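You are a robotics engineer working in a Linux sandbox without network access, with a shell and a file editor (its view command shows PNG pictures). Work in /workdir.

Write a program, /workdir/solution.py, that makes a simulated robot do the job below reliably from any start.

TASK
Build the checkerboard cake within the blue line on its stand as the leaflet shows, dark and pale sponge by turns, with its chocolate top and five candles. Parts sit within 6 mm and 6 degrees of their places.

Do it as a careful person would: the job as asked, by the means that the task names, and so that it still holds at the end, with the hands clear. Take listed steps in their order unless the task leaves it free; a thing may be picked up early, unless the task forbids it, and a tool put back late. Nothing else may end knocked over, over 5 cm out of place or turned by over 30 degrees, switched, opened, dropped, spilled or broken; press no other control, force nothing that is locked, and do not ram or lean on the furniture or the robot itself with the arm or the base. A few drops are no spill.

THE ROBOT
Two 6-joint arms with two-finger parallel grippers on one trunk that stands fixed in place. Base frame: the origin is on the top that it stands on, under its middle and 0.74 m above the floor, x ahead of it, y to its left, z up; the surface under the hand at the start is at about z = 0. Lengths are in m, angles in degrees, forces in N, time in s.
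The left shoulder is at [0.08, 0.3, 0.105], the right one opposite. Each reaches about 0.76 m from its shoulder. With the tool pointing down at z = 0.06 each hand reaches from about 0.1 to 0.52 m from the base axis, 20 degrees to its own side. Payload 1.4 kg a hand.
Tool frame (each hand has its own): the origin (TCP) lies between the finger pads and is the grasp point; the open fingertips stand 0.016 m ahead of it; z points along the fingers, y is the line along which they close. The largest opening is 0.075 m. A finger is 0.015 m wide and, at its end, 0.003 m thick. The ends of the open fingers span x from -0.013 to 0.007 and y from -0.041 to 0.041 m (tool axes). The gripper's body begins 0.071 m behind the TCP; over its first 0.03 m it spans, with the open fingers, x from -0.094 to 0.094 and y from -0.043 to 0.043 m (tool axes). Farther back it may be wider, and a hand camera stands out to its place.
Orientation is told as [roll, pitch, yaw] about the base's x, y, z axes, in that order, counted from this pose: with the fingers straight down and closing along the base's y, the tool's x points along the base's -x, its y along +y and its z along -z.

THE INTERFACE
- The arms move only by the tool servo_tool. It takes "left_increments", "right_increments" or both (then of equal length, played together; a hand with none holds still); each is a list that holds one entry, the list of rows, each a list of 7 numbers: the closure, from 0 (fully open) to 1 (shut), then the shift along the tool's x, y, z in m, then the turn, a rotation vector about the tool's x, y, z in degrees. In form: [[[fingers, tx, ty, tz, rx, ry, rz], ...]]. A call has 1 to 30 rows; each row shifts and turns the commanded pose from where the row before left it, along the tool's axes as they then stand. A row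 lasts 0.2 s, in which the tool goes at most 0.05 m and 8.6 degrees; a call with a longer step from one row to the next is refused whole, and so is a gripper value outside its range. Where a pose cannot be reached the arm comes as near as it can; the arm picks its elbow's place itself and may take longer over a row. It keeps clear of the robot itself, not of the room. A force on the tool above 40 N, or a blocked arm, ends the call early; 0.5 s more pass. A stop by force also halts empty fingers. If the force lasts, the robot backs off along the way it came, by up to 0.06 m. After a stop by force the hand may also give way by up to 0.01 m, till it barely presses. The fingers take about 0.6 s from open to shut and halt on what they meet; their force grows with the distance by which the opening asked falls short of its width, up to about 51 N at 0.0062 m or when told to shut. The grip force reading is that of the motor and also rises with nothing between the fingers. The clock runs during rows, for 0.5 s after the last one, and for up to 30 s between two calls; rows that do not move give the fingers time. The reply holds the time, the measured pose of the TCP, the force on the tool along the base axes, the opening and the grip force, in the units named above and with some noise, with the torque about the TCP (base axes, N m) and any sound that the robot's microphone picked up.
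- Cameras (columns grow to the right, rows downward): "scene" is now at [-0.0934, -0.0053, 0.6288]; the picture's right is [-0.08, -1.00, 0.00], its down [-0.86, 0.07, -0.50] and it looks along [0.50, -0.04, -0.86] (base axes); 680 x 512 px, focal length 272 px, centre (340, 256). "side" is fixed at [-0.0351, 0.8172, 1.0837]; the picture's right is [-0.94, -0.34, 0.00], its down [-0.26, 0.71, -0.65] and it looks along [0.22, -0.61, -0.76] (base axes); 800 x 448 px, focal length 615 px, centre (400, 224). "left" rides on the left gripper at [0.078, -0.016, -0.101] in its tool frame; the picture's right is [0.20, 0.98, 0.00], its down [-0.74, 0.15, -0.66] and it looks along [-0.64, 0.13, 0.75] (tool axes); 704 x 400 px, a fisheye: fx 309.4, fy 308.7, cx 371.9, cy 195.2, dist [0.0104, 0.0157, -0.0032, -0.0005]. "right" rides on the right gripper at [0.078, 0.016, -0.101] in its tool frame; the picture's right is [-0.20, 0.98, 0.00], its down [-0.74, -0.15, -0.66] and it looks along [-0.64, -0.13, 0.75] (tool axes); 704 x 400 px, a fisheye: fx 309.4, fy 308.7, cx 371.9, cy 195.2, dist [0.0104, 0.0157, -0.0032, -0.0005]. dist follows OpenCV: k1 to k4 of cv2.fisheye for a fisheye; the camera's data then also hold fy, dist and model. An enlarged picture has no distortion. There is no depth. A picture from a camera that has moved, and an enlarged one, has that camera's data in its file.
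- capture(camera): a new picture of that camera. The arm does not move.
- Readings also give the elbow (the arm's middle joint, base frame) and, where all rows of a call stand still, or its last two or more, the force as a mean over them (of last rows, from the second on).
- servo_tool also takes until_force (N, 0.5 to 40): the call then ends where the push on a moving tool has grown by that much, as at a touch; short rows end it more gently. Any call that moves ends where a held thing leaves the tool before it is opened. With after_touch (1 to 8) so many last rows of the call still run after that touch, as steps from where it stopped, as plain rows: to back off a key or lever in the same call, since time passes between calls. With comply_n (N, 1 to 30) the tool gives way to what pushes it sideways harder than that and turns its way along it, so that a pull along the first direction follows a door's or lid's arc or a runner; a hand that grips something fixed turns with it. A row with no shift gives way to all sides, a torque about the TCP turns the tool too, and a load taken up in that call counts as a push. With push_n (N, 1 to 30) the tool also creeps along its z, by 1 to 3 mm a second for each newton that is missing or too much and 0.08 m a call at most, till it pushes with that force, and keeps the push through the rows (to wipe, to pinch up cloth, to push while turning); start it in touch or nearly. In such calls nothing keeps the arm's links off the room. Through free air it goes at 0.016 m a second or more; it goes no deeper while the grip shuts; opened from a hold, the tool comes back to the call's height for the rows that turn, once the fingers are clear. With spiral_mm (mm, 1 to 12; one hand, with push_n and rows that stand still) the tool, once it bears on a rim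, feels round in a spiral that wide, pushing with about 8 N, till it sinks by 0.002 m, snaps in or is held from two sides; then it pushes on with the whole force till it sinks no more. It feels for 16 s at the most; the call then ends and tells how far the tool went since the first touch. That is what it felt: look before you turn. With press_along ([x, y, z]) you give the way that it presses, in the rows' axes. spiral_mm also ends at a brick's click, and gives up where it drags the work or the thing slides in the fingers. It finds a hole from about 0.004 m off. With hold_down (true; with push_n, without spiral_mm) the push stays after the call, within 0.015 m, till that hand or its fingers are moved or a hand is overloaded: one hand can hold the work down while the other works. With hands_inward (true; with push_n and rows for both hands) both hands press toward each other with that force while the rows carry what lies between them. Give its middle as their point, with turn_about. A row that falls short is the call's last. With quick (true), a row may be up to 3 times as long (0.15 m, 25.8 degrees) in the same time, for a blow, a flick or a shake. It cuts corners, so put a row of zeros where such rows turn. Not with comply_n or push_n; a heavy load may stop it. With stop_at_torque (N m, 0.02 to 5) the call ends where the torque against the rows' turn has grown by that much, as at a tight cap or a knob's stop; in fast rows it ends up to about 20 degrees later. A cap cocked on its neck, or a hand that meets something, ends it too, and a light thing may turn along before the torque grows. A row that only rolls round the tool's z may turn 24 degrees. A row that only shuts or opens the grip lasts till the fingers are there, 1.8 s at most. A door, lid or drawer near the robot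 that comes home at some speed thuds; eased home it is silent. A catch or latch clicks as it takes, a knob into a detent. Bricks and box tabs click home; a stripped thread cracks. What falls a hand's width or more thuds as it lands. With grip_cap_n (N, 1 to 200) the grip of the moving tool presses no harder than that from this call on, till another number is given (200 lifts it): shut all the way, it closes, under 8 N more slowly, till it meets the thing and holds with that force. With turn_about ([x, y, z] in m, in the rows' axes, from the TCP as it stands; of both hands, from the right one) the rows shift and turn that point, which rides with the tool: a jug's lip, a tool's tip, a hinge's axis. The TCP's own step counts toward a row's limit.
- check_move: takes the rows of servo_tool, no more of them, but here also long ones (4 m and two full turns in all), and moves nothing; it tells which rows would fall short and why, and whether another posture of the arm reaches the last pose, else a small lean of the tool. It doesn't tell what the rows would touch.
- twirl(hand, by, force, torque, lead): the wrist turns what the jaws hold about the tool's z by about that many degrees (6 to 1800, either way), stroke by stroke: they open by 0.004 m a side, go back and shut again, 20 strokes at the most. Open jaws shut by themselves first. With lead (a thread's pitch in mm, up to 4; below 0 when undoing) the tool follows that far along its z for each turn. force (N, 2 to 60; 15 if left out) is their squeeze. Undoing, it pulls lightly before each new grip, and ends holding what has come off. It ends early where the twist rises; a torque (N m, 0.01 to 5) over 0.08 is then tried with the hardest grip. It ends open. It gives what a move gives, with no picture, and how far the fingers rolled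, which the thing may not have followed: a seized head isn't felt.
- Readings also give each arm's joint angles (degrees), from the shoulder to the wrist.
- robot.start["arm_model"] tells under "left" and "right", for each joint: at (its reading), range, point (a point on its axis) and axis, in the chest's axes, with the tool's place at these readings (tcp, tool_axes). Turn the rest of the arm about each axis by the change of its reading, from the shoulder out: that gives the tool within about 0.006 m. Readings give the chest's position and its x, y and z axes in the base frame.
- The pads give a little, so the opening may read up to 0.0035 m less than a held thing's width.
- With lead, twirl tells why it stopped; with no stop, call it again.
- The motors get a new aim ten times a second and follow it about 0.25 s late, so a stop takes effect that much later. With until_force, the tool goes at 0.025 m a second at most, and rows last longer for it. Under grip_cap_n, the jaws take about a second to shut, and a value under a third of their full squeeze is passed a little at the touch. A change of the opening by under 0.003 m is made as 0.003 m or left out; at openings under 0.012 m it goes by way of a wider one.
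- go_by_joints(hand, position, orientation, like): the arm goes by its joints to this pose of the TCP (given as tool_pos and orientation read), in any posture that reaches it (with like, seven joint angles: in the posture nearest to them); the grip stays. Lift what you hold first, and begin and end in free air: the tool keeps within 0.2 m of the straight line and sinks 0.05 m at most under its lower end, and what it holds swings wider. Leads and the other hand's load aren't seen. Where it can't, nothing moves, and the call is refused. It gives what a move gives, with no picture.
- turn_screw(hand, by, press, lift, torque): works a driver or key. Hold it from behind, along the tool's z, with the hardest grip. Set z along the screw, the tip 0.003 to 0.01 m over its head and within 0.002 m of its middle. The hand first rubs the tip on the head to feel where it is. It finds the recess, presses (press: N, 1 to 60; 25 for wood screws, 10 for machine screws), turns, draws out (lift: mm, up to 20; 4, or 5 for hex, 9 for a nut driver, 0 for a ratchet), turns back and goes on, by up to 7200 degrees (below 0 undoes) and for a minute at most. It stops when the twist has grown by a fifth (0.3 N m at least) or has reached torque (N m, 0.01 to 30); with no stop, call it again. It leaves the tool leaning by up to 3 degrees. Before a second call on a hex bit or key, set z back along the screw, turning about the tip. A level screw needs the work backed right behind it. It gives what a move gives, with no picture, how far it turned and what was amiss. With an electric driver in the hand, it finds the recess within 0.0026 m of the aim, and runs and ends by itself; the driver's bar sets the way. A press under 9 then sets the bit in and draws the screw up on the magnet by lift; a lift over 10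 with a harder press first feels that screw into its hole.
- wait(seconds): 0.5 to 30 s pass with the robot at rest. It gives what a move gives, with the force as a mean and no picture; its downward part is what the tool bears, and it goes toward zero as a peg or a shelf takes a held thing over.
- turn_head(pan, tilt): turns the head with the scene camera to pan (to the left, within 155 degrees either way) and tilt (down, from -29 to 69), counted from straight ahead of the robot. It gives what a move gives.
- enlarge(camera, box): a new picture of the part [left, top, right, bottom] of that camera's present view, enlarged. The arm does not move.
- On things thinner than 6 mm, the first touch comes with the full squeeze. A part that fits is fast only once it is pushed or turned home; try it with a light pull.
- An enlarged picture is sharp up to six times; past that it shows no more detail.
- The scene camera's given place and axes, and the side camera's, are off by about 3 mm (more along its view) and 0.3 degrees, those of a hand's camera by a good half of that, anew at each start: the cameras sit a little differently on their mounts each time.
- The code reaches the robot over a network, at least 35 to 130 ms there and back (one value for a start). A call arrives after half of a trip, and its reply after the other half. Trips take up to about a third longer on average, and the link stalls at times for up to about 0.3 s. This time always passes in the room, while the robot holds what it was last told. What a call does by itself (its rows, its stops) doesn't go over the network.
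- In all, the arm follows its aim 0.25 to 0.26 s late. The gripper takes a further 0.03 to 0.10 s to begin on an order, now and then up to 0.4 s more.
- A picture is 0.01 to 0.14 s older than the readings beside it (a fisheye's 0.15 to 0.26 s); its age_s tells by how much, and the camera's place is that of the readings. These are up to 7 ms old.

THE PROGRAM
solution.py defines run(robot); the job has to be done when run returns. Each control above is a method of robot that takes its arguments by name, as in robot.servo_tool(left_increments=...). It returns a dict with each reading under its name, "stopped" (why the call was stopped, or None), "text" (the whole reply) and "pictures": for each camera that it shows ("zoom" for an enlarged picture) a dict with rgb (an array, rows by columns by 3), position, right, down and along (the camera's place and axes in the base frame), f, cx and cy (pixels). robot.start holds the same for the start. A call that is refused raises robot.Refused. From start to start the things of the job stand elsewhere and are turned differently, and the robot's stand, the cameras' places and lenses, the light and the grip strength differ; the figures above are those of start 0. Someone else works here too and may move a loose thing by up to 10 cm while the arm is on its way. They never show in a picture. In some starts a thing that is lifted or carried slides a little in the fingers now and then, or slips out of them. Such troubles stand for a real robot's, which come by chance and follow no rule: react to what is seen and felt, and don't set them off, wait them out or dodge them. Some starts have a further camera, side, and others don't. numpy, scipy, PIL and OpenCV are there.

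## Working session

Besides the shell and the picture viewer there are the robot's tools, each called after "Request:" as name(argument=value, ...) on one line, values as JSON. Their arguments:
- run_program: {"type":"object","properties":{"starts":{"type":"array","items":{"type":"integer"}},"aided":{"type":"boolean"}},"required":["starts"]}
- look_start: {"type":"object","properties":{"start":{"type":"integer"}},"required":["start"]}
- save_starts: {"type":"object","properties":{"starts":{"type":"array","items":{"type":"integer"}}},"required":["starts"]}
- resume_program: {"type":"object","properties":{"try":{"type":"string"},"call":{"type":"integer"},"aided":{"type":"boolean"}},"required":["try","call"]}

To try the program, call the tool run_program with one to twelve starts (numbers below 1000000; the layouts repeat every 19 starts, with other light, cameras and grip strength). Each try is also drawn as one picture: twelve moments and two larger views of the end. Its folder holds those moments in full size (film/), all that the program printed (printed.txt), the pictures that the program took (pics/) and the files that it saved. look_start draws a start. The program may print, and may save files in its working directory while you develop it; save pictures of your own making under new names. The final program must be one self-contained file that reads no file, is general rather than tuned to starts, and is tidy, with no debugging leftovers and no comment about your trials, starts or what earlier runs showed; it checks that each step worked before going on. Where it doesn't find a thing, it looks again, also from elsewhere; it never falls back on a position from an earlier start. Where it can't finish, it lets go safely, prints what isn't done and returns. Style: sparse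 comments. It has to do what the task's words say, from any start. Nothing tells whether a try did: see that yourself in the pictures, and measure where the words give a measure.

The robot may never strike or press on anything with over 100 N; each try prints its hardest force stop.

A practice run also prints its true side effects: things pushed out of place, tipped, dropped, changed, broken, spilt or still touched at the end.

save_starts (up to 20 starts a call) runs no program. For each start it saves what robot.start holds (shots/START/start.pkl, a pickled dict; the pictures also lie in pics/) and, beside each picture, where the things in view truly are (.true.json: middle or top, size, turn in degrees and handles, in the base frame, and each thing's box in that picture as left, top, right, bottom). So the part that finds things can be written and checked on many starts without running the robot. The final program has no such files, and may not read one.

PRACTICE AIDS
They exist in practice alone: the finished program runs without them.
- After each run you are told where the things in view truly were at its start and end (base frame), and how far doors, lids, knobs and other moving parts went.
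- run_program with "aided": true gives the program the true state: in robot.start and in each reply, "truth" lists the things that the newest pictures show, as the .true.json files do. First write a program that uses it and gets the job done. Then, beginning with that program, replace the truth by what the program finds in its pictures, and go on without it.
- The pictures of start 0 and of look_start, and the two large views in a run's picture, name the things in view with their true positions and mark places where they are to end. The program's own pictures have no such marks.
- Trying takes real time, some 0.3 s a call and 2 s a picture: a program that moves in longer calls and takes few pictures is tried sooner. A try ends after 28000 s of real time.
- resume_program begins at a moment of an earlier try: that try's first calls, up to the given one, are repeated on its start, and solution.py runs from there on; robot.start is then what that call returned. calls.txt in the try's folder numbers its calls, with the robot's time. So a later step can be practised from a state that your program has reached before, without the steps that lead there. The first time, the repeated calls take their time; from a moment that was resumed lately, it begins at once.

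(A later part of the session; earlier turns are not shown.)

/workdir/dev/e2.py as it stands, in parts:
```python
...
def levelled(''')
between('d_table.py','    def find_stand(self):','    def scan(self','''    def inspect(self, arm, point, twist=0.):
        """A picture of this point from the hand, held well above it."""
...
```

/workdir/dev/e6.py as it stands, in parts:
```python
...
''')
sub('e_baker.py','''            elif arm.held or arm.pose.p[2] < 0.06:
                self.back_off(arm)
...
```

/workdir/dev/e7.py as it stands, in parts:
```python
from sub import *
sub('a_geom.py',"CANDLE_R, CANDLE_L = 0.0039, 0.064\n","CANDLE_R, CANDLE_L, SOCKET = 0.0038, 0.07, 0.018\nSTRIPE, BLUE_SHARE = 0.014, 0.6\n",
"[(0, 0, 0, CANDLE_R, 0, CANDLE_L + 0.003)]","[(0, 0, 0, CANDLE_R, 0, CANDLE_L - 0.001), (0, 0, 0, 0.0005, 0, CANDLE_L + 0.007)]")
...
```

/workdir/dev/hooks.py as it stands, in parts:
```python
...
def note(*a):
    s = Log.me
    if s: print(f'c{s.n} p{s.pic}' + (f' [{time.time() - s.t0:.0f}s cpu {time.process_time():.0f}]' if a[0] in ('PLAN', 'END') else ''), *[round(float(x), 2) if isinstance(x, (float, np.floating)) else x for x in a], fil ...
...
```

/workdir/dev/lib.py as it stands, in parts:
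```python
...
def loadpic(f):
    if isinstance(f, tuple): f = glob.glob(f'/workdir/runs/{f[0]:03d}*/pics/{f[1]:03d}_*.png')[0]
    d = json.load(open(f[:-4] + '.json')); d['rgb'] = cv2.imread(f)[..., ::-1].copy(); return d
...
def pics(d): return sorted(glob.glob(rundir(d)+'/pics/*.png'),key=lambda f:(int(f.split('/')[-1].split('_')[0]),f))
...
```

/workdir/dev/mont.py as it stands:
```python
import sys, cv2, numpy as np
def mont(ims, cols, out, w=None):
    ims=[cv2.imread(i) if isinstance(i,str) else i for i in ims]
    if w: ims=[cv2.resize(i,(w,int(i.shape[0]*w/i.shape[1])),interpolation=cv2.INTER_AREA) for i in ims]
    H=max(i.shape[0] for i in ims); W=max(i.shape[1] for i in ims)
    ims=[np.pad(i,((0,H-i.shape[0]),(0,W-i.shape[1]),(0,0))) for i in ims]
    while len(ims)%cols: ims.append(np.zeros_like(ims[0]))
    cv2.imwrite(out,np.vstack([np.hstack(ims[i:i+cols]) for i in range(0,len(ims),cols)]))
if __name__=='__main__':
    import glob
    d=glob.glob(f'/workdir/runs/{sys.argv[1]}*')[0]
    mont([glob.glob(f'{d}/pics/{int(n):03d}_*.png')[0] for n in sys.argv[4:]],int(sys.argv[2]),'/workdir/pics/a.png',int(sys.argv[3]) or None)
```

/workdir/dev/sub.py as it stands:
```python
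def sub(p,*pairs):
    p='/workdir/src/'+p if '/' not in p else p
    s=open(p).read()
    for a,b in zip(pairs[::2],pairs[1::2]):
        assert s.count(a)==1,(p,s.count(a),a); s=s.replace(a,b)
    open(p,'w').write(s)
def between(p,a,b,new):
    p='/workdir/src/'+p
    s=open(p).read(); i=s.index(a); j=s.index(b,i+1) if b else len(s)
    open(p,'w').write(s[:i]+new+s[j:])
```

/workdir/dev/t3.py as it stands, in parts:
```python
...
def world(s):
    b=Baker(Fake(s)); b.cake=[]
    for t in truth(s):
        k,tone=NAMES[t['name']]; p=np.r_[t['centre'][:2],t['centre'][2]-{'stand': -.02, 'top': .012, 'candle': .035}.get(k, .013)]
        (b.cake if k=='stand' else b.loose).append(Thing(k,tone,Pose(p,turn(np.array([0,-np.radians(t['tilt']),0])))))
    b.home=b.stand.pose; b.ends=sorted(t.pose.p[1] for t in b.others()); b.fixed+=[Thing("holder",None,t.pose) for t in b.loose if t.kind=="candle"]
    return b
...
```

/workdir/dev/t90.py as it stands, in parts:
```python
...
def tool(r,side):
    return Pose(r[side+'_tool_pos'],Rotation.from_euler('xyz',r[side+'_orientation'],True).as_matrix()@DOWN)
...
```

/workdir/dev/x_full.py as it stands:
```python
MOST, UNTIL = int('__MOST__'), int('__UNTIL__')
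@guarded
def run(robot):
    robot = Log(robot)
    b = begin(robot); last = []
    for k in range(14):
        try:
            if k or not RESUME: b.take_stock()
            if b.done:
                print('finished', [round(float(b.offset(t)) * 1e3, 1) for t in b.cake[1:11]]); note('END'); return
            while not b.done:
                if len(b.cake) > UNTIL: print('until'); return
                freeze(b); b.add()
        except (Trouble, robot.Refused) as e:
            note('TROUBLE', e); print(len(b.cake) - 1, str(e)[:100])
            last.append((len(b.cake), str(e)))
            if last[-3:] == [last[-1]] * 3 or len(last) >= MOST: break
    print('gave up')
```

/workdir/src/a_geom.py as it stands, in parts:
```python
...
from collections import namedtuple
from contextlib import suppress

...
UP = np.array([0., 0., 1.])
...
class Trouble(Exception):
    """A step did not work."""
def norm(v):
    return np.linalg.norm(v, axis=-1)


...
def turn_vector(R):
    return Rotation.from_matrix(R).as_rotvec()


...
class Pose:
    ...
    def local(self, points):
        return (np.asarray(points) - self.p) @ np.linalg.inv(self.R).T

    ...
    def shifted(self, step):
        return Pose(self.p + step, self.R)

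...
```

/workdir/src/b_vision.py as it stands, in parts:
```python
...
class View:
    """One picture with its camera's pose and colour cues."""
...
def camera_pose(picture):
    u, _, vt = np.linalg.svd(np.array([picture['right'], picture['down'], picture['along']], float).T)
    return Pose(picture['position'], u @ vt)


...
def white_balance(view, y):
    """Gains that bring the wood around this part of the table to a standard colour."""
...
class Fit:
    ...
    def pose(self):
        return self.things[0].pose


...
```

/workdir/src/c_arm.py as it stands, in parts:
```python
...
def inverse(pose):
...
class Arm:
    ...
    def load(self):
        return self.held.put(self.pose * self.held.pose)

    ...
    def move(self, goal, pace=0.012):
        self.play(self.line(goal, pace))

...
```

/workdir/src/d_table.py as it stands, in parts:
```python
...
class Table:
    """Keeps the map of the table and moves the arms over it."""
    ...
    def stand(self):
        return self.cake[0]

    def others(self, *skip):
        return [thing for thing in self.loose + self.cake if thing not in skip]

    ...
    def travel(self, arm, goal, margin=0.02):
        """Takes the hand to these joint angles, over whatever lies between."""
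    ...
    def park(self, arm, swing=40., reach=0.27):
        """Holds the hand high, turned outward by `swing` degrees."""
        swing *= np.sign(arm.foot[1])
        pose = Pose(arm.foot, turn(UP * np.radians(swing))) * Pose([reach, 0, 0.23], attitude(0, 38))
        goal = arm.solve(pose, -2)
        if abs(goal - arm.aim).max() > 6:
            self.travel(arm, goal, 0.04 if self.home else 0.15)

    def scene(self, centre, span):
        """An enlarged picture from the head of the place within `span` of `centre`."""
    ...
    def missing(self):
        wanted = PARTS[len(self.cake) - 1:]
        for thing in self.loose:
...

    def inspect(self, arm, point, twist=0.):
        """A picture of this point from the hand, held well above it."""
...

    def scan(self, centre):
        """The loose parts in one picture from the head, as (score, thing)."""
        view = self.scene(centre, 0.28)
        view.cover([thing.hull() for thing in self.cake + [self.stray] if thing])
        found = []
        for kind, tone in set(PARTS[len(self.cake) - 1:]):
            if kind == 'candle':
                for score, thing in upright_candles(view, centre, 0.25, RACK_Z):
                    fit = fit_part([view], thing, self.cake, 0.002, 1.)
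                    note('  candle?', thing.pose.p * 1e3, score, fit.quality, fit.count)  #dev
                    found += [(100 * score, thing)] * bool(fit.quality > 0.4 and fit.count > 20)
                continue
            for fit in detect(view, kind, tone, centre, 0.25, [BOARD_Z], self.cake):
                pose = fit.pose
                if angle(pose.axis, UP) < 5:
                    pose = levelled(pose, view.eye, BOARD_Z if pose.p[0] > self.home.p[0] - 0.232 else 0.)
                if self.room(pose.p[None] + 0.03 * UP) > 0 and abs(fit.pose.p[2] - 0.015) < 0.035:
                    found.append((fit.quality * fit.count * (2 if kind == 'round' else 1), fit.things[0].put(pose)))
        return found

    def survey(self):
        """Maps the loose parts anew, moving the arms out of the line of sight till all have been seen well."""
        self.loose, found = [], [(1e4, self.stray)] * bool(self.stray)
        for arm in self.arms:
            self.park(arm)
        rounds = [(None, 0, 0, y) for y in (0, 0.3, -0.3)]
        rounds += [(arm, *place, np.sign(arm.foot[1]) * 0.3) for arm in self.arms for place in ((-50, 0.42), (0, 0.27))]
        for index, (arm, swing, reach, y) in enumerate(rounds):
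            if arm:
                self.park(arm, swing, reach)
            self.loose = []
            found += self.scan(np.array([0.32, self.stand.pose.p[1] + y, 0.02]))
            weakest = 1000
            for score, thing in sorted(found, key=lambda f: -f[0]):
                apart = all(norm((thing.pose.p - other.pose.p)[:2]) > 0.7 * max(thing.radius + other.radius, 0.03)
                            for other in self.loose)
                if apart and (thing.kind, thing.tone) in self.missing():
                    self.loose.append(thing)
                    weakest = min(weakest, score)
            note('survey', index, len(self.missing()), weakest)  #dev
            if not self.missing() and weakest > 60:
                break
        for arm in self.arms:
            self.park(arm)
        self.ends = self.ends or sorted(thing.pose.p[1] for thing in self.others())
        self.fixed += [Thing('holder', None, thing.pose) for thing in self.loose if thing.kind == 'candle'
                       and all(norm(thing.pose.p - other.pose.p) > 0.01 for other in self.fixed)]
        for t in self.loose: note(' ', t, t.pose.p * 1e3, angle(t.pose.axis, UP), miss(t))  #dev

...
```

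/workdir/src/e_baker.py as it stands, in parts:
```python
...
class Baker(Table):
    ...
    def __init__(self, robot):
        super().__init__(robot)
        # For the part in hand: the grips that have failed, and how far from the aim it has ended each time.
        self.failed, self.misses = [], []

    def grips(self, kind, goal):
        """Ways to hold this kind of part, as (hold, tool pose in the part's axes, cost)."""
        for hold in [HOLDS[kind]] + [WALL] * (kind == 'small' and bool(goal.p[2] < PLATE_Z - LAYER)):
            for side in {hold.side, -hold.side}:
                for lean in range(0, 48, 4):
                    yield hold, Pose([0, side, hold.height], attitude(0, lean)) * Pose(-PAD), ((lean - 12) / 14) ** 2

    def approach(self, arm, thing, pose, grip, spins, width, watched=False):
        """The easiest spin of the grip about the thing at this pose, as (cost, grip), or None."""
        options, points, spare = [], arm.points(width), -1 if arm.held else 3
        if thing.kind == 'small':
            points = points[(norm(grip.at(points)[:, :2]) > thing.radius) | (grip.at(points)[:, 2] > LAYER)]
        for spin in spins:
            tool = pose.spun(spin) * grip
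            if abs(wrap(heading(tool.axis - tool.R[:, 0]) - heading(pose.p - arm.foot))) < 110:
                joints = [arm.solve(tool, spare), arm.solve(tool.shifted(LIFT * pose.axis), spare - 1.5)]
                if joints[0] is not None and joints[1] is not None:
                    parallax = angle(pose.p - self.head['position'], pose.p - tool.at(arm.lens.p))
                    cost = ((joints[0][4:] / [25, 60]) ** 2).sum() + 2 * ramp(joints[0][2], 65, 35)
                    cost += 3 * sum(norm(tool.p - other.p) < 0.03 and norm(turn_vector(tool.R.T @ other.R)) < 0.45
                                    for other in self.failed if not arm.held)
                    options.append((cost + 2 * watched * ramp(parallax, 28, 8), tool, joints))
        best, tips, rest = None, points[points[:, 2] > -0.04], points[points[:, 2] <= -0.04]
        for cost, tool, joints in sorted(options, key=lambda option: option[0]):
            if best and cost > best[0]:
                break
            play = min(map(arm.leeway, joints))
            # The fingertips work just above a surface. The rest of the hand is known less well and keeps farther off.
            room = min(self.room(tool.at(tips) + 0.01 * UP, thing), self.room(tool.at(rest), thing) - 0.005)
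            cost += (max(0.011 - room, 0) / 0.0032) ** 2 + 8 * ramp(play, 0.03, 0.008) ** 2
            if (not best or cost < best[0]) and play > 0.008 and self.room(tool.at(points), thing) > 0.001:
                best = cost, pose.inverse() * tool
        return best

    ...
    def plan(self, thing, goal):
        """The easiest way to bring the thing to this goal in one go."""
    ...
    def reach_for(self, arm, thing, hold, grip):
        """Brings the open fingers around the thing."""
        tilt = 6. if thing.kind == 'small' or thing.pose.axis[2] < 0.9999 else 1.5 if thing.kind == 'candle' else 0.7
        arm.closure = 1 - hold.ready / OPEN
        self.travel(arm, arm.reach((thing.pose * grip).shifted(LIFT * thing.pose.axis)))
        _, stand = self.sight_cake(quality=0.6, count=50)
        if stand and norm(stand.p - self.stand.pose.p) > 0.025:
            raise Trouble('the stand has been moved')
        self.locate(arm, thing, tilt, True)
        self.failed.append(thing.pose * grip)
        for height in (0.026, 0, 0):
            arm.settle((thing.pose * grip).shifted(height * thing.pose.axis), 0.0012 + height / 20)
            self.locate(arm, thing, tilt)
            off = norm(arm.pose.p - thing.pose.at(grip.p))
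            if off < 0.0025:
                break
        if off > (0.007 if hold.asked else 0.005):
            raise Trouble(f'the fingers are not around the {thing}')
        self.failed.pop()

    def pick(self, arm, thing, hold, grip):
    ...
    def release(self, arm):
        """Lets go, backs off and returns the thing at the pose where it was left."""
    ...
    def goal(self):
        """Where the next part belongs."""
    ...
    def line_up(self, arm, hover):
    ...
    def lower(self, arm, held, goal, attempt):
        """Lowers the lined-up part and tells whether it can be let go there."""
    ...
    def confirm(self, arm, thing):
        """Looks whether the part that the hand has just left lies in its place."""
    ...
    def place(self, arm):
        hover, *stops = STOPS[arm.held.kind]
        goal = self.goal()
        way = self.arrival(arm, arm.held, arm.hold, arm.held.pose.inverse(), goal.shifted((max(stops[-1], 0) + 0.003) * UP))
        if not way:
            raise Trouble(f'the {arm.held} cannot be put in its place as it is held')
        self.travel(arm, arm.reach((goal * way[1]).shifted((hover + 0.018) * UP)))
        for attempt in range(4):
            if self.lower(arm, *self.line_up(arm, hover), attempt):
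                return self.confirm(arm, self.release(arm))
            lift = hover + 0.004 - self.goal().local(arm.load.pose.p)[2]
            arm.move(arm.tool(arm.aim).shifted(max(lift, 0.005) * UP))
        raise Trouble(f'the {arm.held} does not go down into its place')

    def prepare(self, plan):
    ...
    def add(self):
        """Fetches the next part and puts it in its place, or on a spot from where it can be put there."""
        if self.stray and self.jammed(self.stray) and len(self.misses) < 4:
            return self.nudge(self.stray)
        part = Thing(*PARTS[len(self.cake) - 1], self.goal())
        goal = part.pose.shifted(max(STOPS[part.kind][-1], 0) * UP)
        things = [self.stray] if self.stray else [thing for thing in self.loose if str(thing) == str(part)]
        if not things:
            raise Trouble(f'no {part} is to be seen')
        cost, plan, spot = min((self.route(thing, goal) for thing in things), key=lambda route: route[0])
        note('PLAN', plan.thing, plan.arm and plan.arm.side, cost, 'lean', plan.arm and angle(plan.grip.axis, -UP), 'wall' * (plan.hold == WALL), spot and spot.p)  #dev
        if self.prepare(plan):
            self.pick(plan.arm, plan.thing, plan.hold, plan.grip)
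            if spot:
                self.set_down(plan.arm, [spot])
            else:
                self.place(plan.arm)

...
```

```bash
cd /workdir/dev; cat > /tmp/ed204.py <<'EOF'
from sub import *
sub('e_baker.py',
"""                    cost += 3 * sum(norm(tool.p - other.p) < 0.03 and norm(turn_vector(tool.R.T @ other.R)) < 0.45
                                    for other in self.failed if not arm.held)
""","""                    cost += 2 * sum(norm(tool.p - other.p) < 0.03 and norm(turn_vector(tool.R.T @ other.R)) < 0.45
                                    for other in self.failed)
""",
"""        self.failed.append(thing.pose * grip)
        for height""","""        for height""",
"""            raise Trouble(f'the fingers are not around the {thing}')
        self.failed.pop()
""","""            raise Trouble(f'the fingers are not around the {thing}')
""",
"""            self.pick(plan.arm, plan.thing, plan.hold, plan.grip)
""","""            with self.trying(plan.thing.pose * plan.grip):
                self.pick(plan.arm, plan.thing, plan.hold, plan.grip)
""",
"""    def grips(self, kind, goal):""","""    @contextmanager
    def trying(self, tool):
        \"\"\"Remembers this pose of the tool if the step fails, so that the next plan prefers another.\"\"\"
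        self.failed.append(tool)
        yield
        self.failed.pop()

    def grips(self, kind, goal):""",
"""        # For the part in hand: the grips that have failed, and how far from the aim it has ended each time.
""","""        # For the next part: the tool's poses that have failed, and how far from the aim it has ended each time.
""",
"""        self.travel(arm, arm.reach((goal * way[1]).shifted((hover + 0.018) * UP)))
        for attempt in range(4):
            if self.lower(arm, *self.line_up(arm, hover), attempt):
                return self.confirm(arm, self.release(arm))
            lift = hover + 0.004 - self.goal().local(arm.load.pose.p)[2]
            arm.move(arm.tool(arm.aim).shifted(max(lift, 0.005) * UP))
        raise Trouble(f'the {arm.held} does not go down into its place')
""","""        with self.trying(goal * way[1]):
            self.travel(arm, arm.reach((goal * way[1]).shifted((hover + 0.018) * UP)))
            for attempt in range(4):
                if self.lower(arm, *self.line_up(arm, hover), attempt):
                    break
                lift = hover + 0.004 - self.goal().local(arm.load.pose.p)[2]
                arm.move(arm.tool(arm.aim).shifted(max(lift, 0.005) * UP))
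            else:
                raise Trouble(f'the {arm.held} does not go down into its place')
        self.confirm(arm, self.release(arm))
""")
sub('a_geom.py',"from contextlib import suppress","from contextlib import contextmanager, suppress")
sub('d_table.py',
"""    def scan(self, centre):
        \"\"\"The loose parts in one picture from the head, as (score, thing).\"\"\"
        view = self.scene(centre, 0.28)
""","""    def outlooks(self):
        \"\"\"Ever new pictures of the board, each with its middle: from the head past the arms, and at last from the hands.\"\"\"
        middle, left = np.array([0.32, self.stand.pose.p[1], 0.02]), np.array([0, 0.3, 0])
        for centre in (middle, middle + left, middle - left):
            yield self.scene(centre, 0.28), centre
        for arm, centre in zip(self.arms, (middle - left, middle + left)):
            for place in ((-50, 0.42), (0, 0.27)):
                self.park(arm, *place)
                yield self.scene(centre, 0.28), centre
        for arm, other in zip(self.arms, self.arms[::-1]):
            for y in (-0.2, 0, 0.2):
                if self.missing():
                    self.park(other)
                    centre = np.array([0.42, arm.foot[1] + y, 0.02])
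                    yield self.inspect(arm, centre), centre

    def scan(self, view, centre):
        \"\"\"The loose parts in one picture, as (score, thing).\"\"\"
""",
"""        \"\"\"Maps the loose parts anew, moving the arms out of the line of sight till all have been seen well.\"\"\"
""","""        \"\"\"Maps the loose parts anew, looking till all have been seen well.\"\"\"
""",
"""        rounds = [(None, 0, 0, y) for y in (0, 0.3, -0.3)]
        rounds += [(arm, *place, np.sign(arm.foot[1]) * 0.3) for arm in self.arms for place in ((-50, 0.42), (0, 0.27))]
        for index, (arm, swing, reach, y) in enumerate(rounds):
            if arm:
                self.park(arm, swing, reach)
            self.loose = []
            found += self.scan(np.array([0.32, self.stand.pose.p[1] + y, 0.02]))
""","""        for view, centre in self.outlooks():
            self.loose, trust = [], 1 if view.dist is None else 0.2
            found += [(trust * score, thing) for score, thing in self.scan(view, centre)]
""",
"note('survey', index, ","note('survey', centre, ")
EOF
PYTHONPATH=/workdir/dev:$PYTHONPATH python3 /tmp/ed204.py; sed -n 138,200p ../src/d_table.py; python3 t3.py 7 8 2 | cut -c1-200
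```

```text
                view, pose = self.sight_cake(aside)
                if pose:
                    self.move_cake(pose)
                    self.follow_layers(view)
                    self.gain, self.home = white_balance(view, pose.p[1]), self.home or pose
                    return
        raise Trouble('the stand is nowhere to be seen')

    def outlooks(self):
        """Ever new pictures of the board, each with its middle: from the head past the arms, and at last from the hands."""
        middle, left = np.array([0.32, self.stand.pose.p[1], 0.02]), np.array([0, 0.3, 0])
        for centre in (middle, middle + left, middle - left):
            yield self.scene(centre, 0.28), centre
        for arm, centre in zip(self.arms, (middle - left, middle + left)):
            for place in ((-50, 0.42), (0, 0.27)):
                self.park(arm, *place)
                yield self.scene(centre, 0.28), centre
        for arm, other in zip(self.arms, self.arms[::-1]):
            for y in (-0.2, 0, 0.2):
                if self.missing():
                    self.park(other)
                    centre = np.array([0.42, arm.foot[1] + y, 0.02])
                    yield self.inspect(arm, centre), centre

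    def scan(self, view, centre):
        """The loose parts in one picture, as (score, thing)."""
        view.cover([thing.hull() for thing in self.cake + [self.stray] if thing])
        found = []
        for kind, tone in set(PARTS[len(self.cake) - 1:]):
            if kind == 'candle':
                for score, thing in upright_candles(view, centre, 0.25, RACK_Z):
                    fit = fit_part([view], thing, self.cake, 0.002, 1.)
                    note('  candle?', thing.pose.p * 1e3, score, fit.quality, fit.count)  #dev
                    found += [(100 * score, thing)] * bool(fit.quality > 0.4 and fit.count > 20)
                continue
            for fit in detect(view, kind, tone, centre, 0.25, [BOARD_Z], self.cake):
                pose = fit.pose
                if angle(pose.axis, UP) < 5:
                    pose = levelled(pose, view.eye, BOARD_Z if pose.p[0] > self.home.p[0] - 0.232 else 0.)
                if self.room(pose.p[None] + 0.03 * UP) > 0 and abs(fit.pose.p[2] - 0.015) < 0.035:
                    found.append((fit.quality * fit.count * (2 if kind == 'round' else 1), fit.things[0].put(pose)))
        return found

    def survey(self):
        """Maps the loose parts anew, looking till all have been seen well."""
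        self.loose, found = [], [(1e4, self.stray)] * bool(self.stray)
        for arm in self.arms:
            self.park(arm)
        for view, centre in self.outlooks():
            self.loose, trust = [], 1 if view.dist is None else 0.2
            found += [(trust * score, thing) for score, thing in self.scan(view, centre)]
            weakest = 1000
            for score, thing in sorted(found, key=lambda f: -f[0]):
                apart = all(norm((thing.pose.p - other.pose.p)[:2]) > 0.7 * max(thing.radius + other.radius, 0.03)
                            for other in self.loose)
                if apart and (thing.kind, thing.tone) in self.missing():
                    self.loose.append(thing)
                    weakest = min(weakest, score)
            note('survey', centre, len(self.missing()), weakest)  #dev
            if not self.missing() and weakest > 60:
                break
        for arm in self.arms:
            self.park(arm)
7 lR2.2/24 sR0.0/12 rR0.1/12 lR2.9/32 sR4.5/12 rR0.2/16 lL4.1/12 RELAY lR0.1/16 sR0.3/16 rR0.4/20 tR0.5/20 cR2.4/32 cR2.3/32 cR1.5/28 cR1.5/28 cR1.2/24 17s
8 lR1.2/16 sR0.0/12 rR0.1/12 lR0.6/20 sR0.3/8 rR0.1/12 lL4.0/12 RELAY lR0.0/12 sR0.2/12 rR1.8/16 tR0.5/20 cR1.9/28 cR1.4/28 cR1.7/28 cR1.3/24 cR1.5/24 20s
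2 lR1.1/12 sR0.0/12 rR0.2/12 lR0.1/16 sR0.0/12 rR0.2/12 lR2.7/28 sR0.0/12 rR0.3/16 tR0.6/20 cR1.5/28 cR1.8/28 cR2.3/28 cR1.2/24 cR1.5/24 8s
```

```bash
cd /workdir; grep -h "survey 6" runs/04[135]*/notes.txt | head; grep -h "survey" runs/04[135]*/notes.txt | awk '{print $4}' | sort | uniq -c; cd dev; cat > t93.py <<'EOF'
from t3 import *
import lib, time
b=world(8); T=list(b.loose); b.loose=[]
for side,run in (('right','045_start122'),('left','046_start141')):
    arm=b.arms[side=='left']
    fs=[f for f in pics(run) if f.endswith(side+'.png')]
    arm.gain=white_balance(View(loadpic(fs[1])),arm.foot[1])
    for f in fs[2:8]:
        pic=loadpic(f); tool=camera_pose(pic)*arm.mount.inverse(); arm.q=inverse(tool.shifted(-arm.foot)); arm.width=0.075
        v=arm.view(pic,arm.pose*arm.lens,0.002); t0=time.time()
        c=np.r_[tool.p[:2],0.02]; out=b.scan(v,c)
        print(side,np.round(c*1e3),'%.1fs'%(time.time()-t0),[(str(t),int(s),int(1e3*min(norm((t.pose.p-u.pose.p)[:2]) for u in T if str(u)==str(t)))) for s,t in out])
# reach of the spare and search views
for s in range(19):
    b=world(s); bad=[]
    b.travel=lambda *a: None
    for arm in b.arms:
        arm.look=lambda: [0]
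        pts=[(np.array([0.42,arm.foot[1]+y,0.02]),0) for y in (-.2,0,.2)]+[(t.pose.p,tw) for t in b.others() if t.radius>0.06 for tw in (-40,40)]
        for p,tw in pts:
            try: b.inspect(arm,p,tw)
            except Trouble: bad.append((arm.side,np.round(p*1e3),tw))
    if bad: print(s,bad)
EOF
python3 t93.py
```

```text
     55 0
     46 1
     46 2
     32 3
      8 4
right [ 379. -200.   20.] 2.3s [('dark large ring', 135, 10), ('dark round', 212, 8), ('dark round', 108, 7), ('dark small ring', 17, 338), ('pale round', 152, 9)]
right [ 382. -201.   20.] 2.2s [('dark large ring', 89, 9), ('dark round', 212, 5), ('dark small ring', 51, 498), ('dark small ring', 25, 519), ('pale small ring', 108, 9)]
right [ 410. -500.   20.] 2.5s [('dark top', 200, 3), ('pale small ring', 53, 4)]
right [ 408. -503.   20.] 2.4s [('dark top', 207, 2), ('dark round', 212, 1), ('dark small ring', 20, 304)]
right [412. -22.  20.] 2.4s [('dark large ring', 184, 14), ('dark large ring', 164, 6)]
right [413. -21.  20.] 2.8s [('dark large ring', 166, 5), ('dark large ring', 119, 13), ('pale small ring', 33, 9), ('pale large ring', 144, 16)]
left [424. 178.  20.] 2.5s [('dark large ring', 139, 14)]
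left [418. 183.  20.] 2.6s [('dark large ring', 168, 13)]
left [323. -53.  20.] 2.4s [('candle', 96, 15), ('candle', 79, 17), ('pale small ring', 37, 358)]
left [325. -55.  20.] 2.4s [('dark large ring', 160, 28), ('dark small ring', 27, 413), ('candle', 100, 15), ('candle', 76, 17), ('candle', 72, 18), ('pale small ring', 37, 332), ('pale large ring', 32, 451)]
left [249. -98.  20.] 2.3s [('candle', 119, 22), ('candle', 109, 19), ('candle', 103, 21), ('candle', 96, 13)]
left [ 250. -100.   20.] 2.4s [('candle', 118, 24), ('candle', 114, 22), ('candle', 103, 20), ('candle', 94, 16), ('candle', 83, 11)]
```

```bash
cd /workdir/dev; cat > /tmp/ed205.py <<'EOF'
from sub import *
sub('d_table.py',
"""            self.loose, trust = [], 1 if view.dist is None else 0.2
            found += [(trust * score, thing) for score, thing in self.scan(view, centre)]
""","""            self.loose = []
            seen = self.scan(view, centre)
            # What the hands see is placed less well, and only fills gaps.
            found += seen if view.dist is None else [(score / 5, thing) for score, thing in seen if score > 60]
""")
EOF
PYTHONPATH=/workdir/dev:$PYTHONPATH python3 /tmp/ed205.py
cat > x_hide.py <<'EOF'
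_scan = Table.scan
def scan(self, view, centre):
    out = _scan(self, view, centre)
    if view.dist is None and abs(self.stand.pose.p[1] + 0.23) < 0.012:
        out = [(s, t) for s, t in out if str(t) not in ('pale round', 'pale large ring')]
    return out
Table.scan = scan
EOF
cat x_full.py >> x_hide.py; sed -i 's/\[last\[-1\]\] \* 3/[last[-1]] * 5/; s/last\[-3:\]/last[-5:]/' x_hide.py x_full.py; cd ..; MOST=12 python3 build.py x_hide
```

```text
x_hide 1687 lines
```

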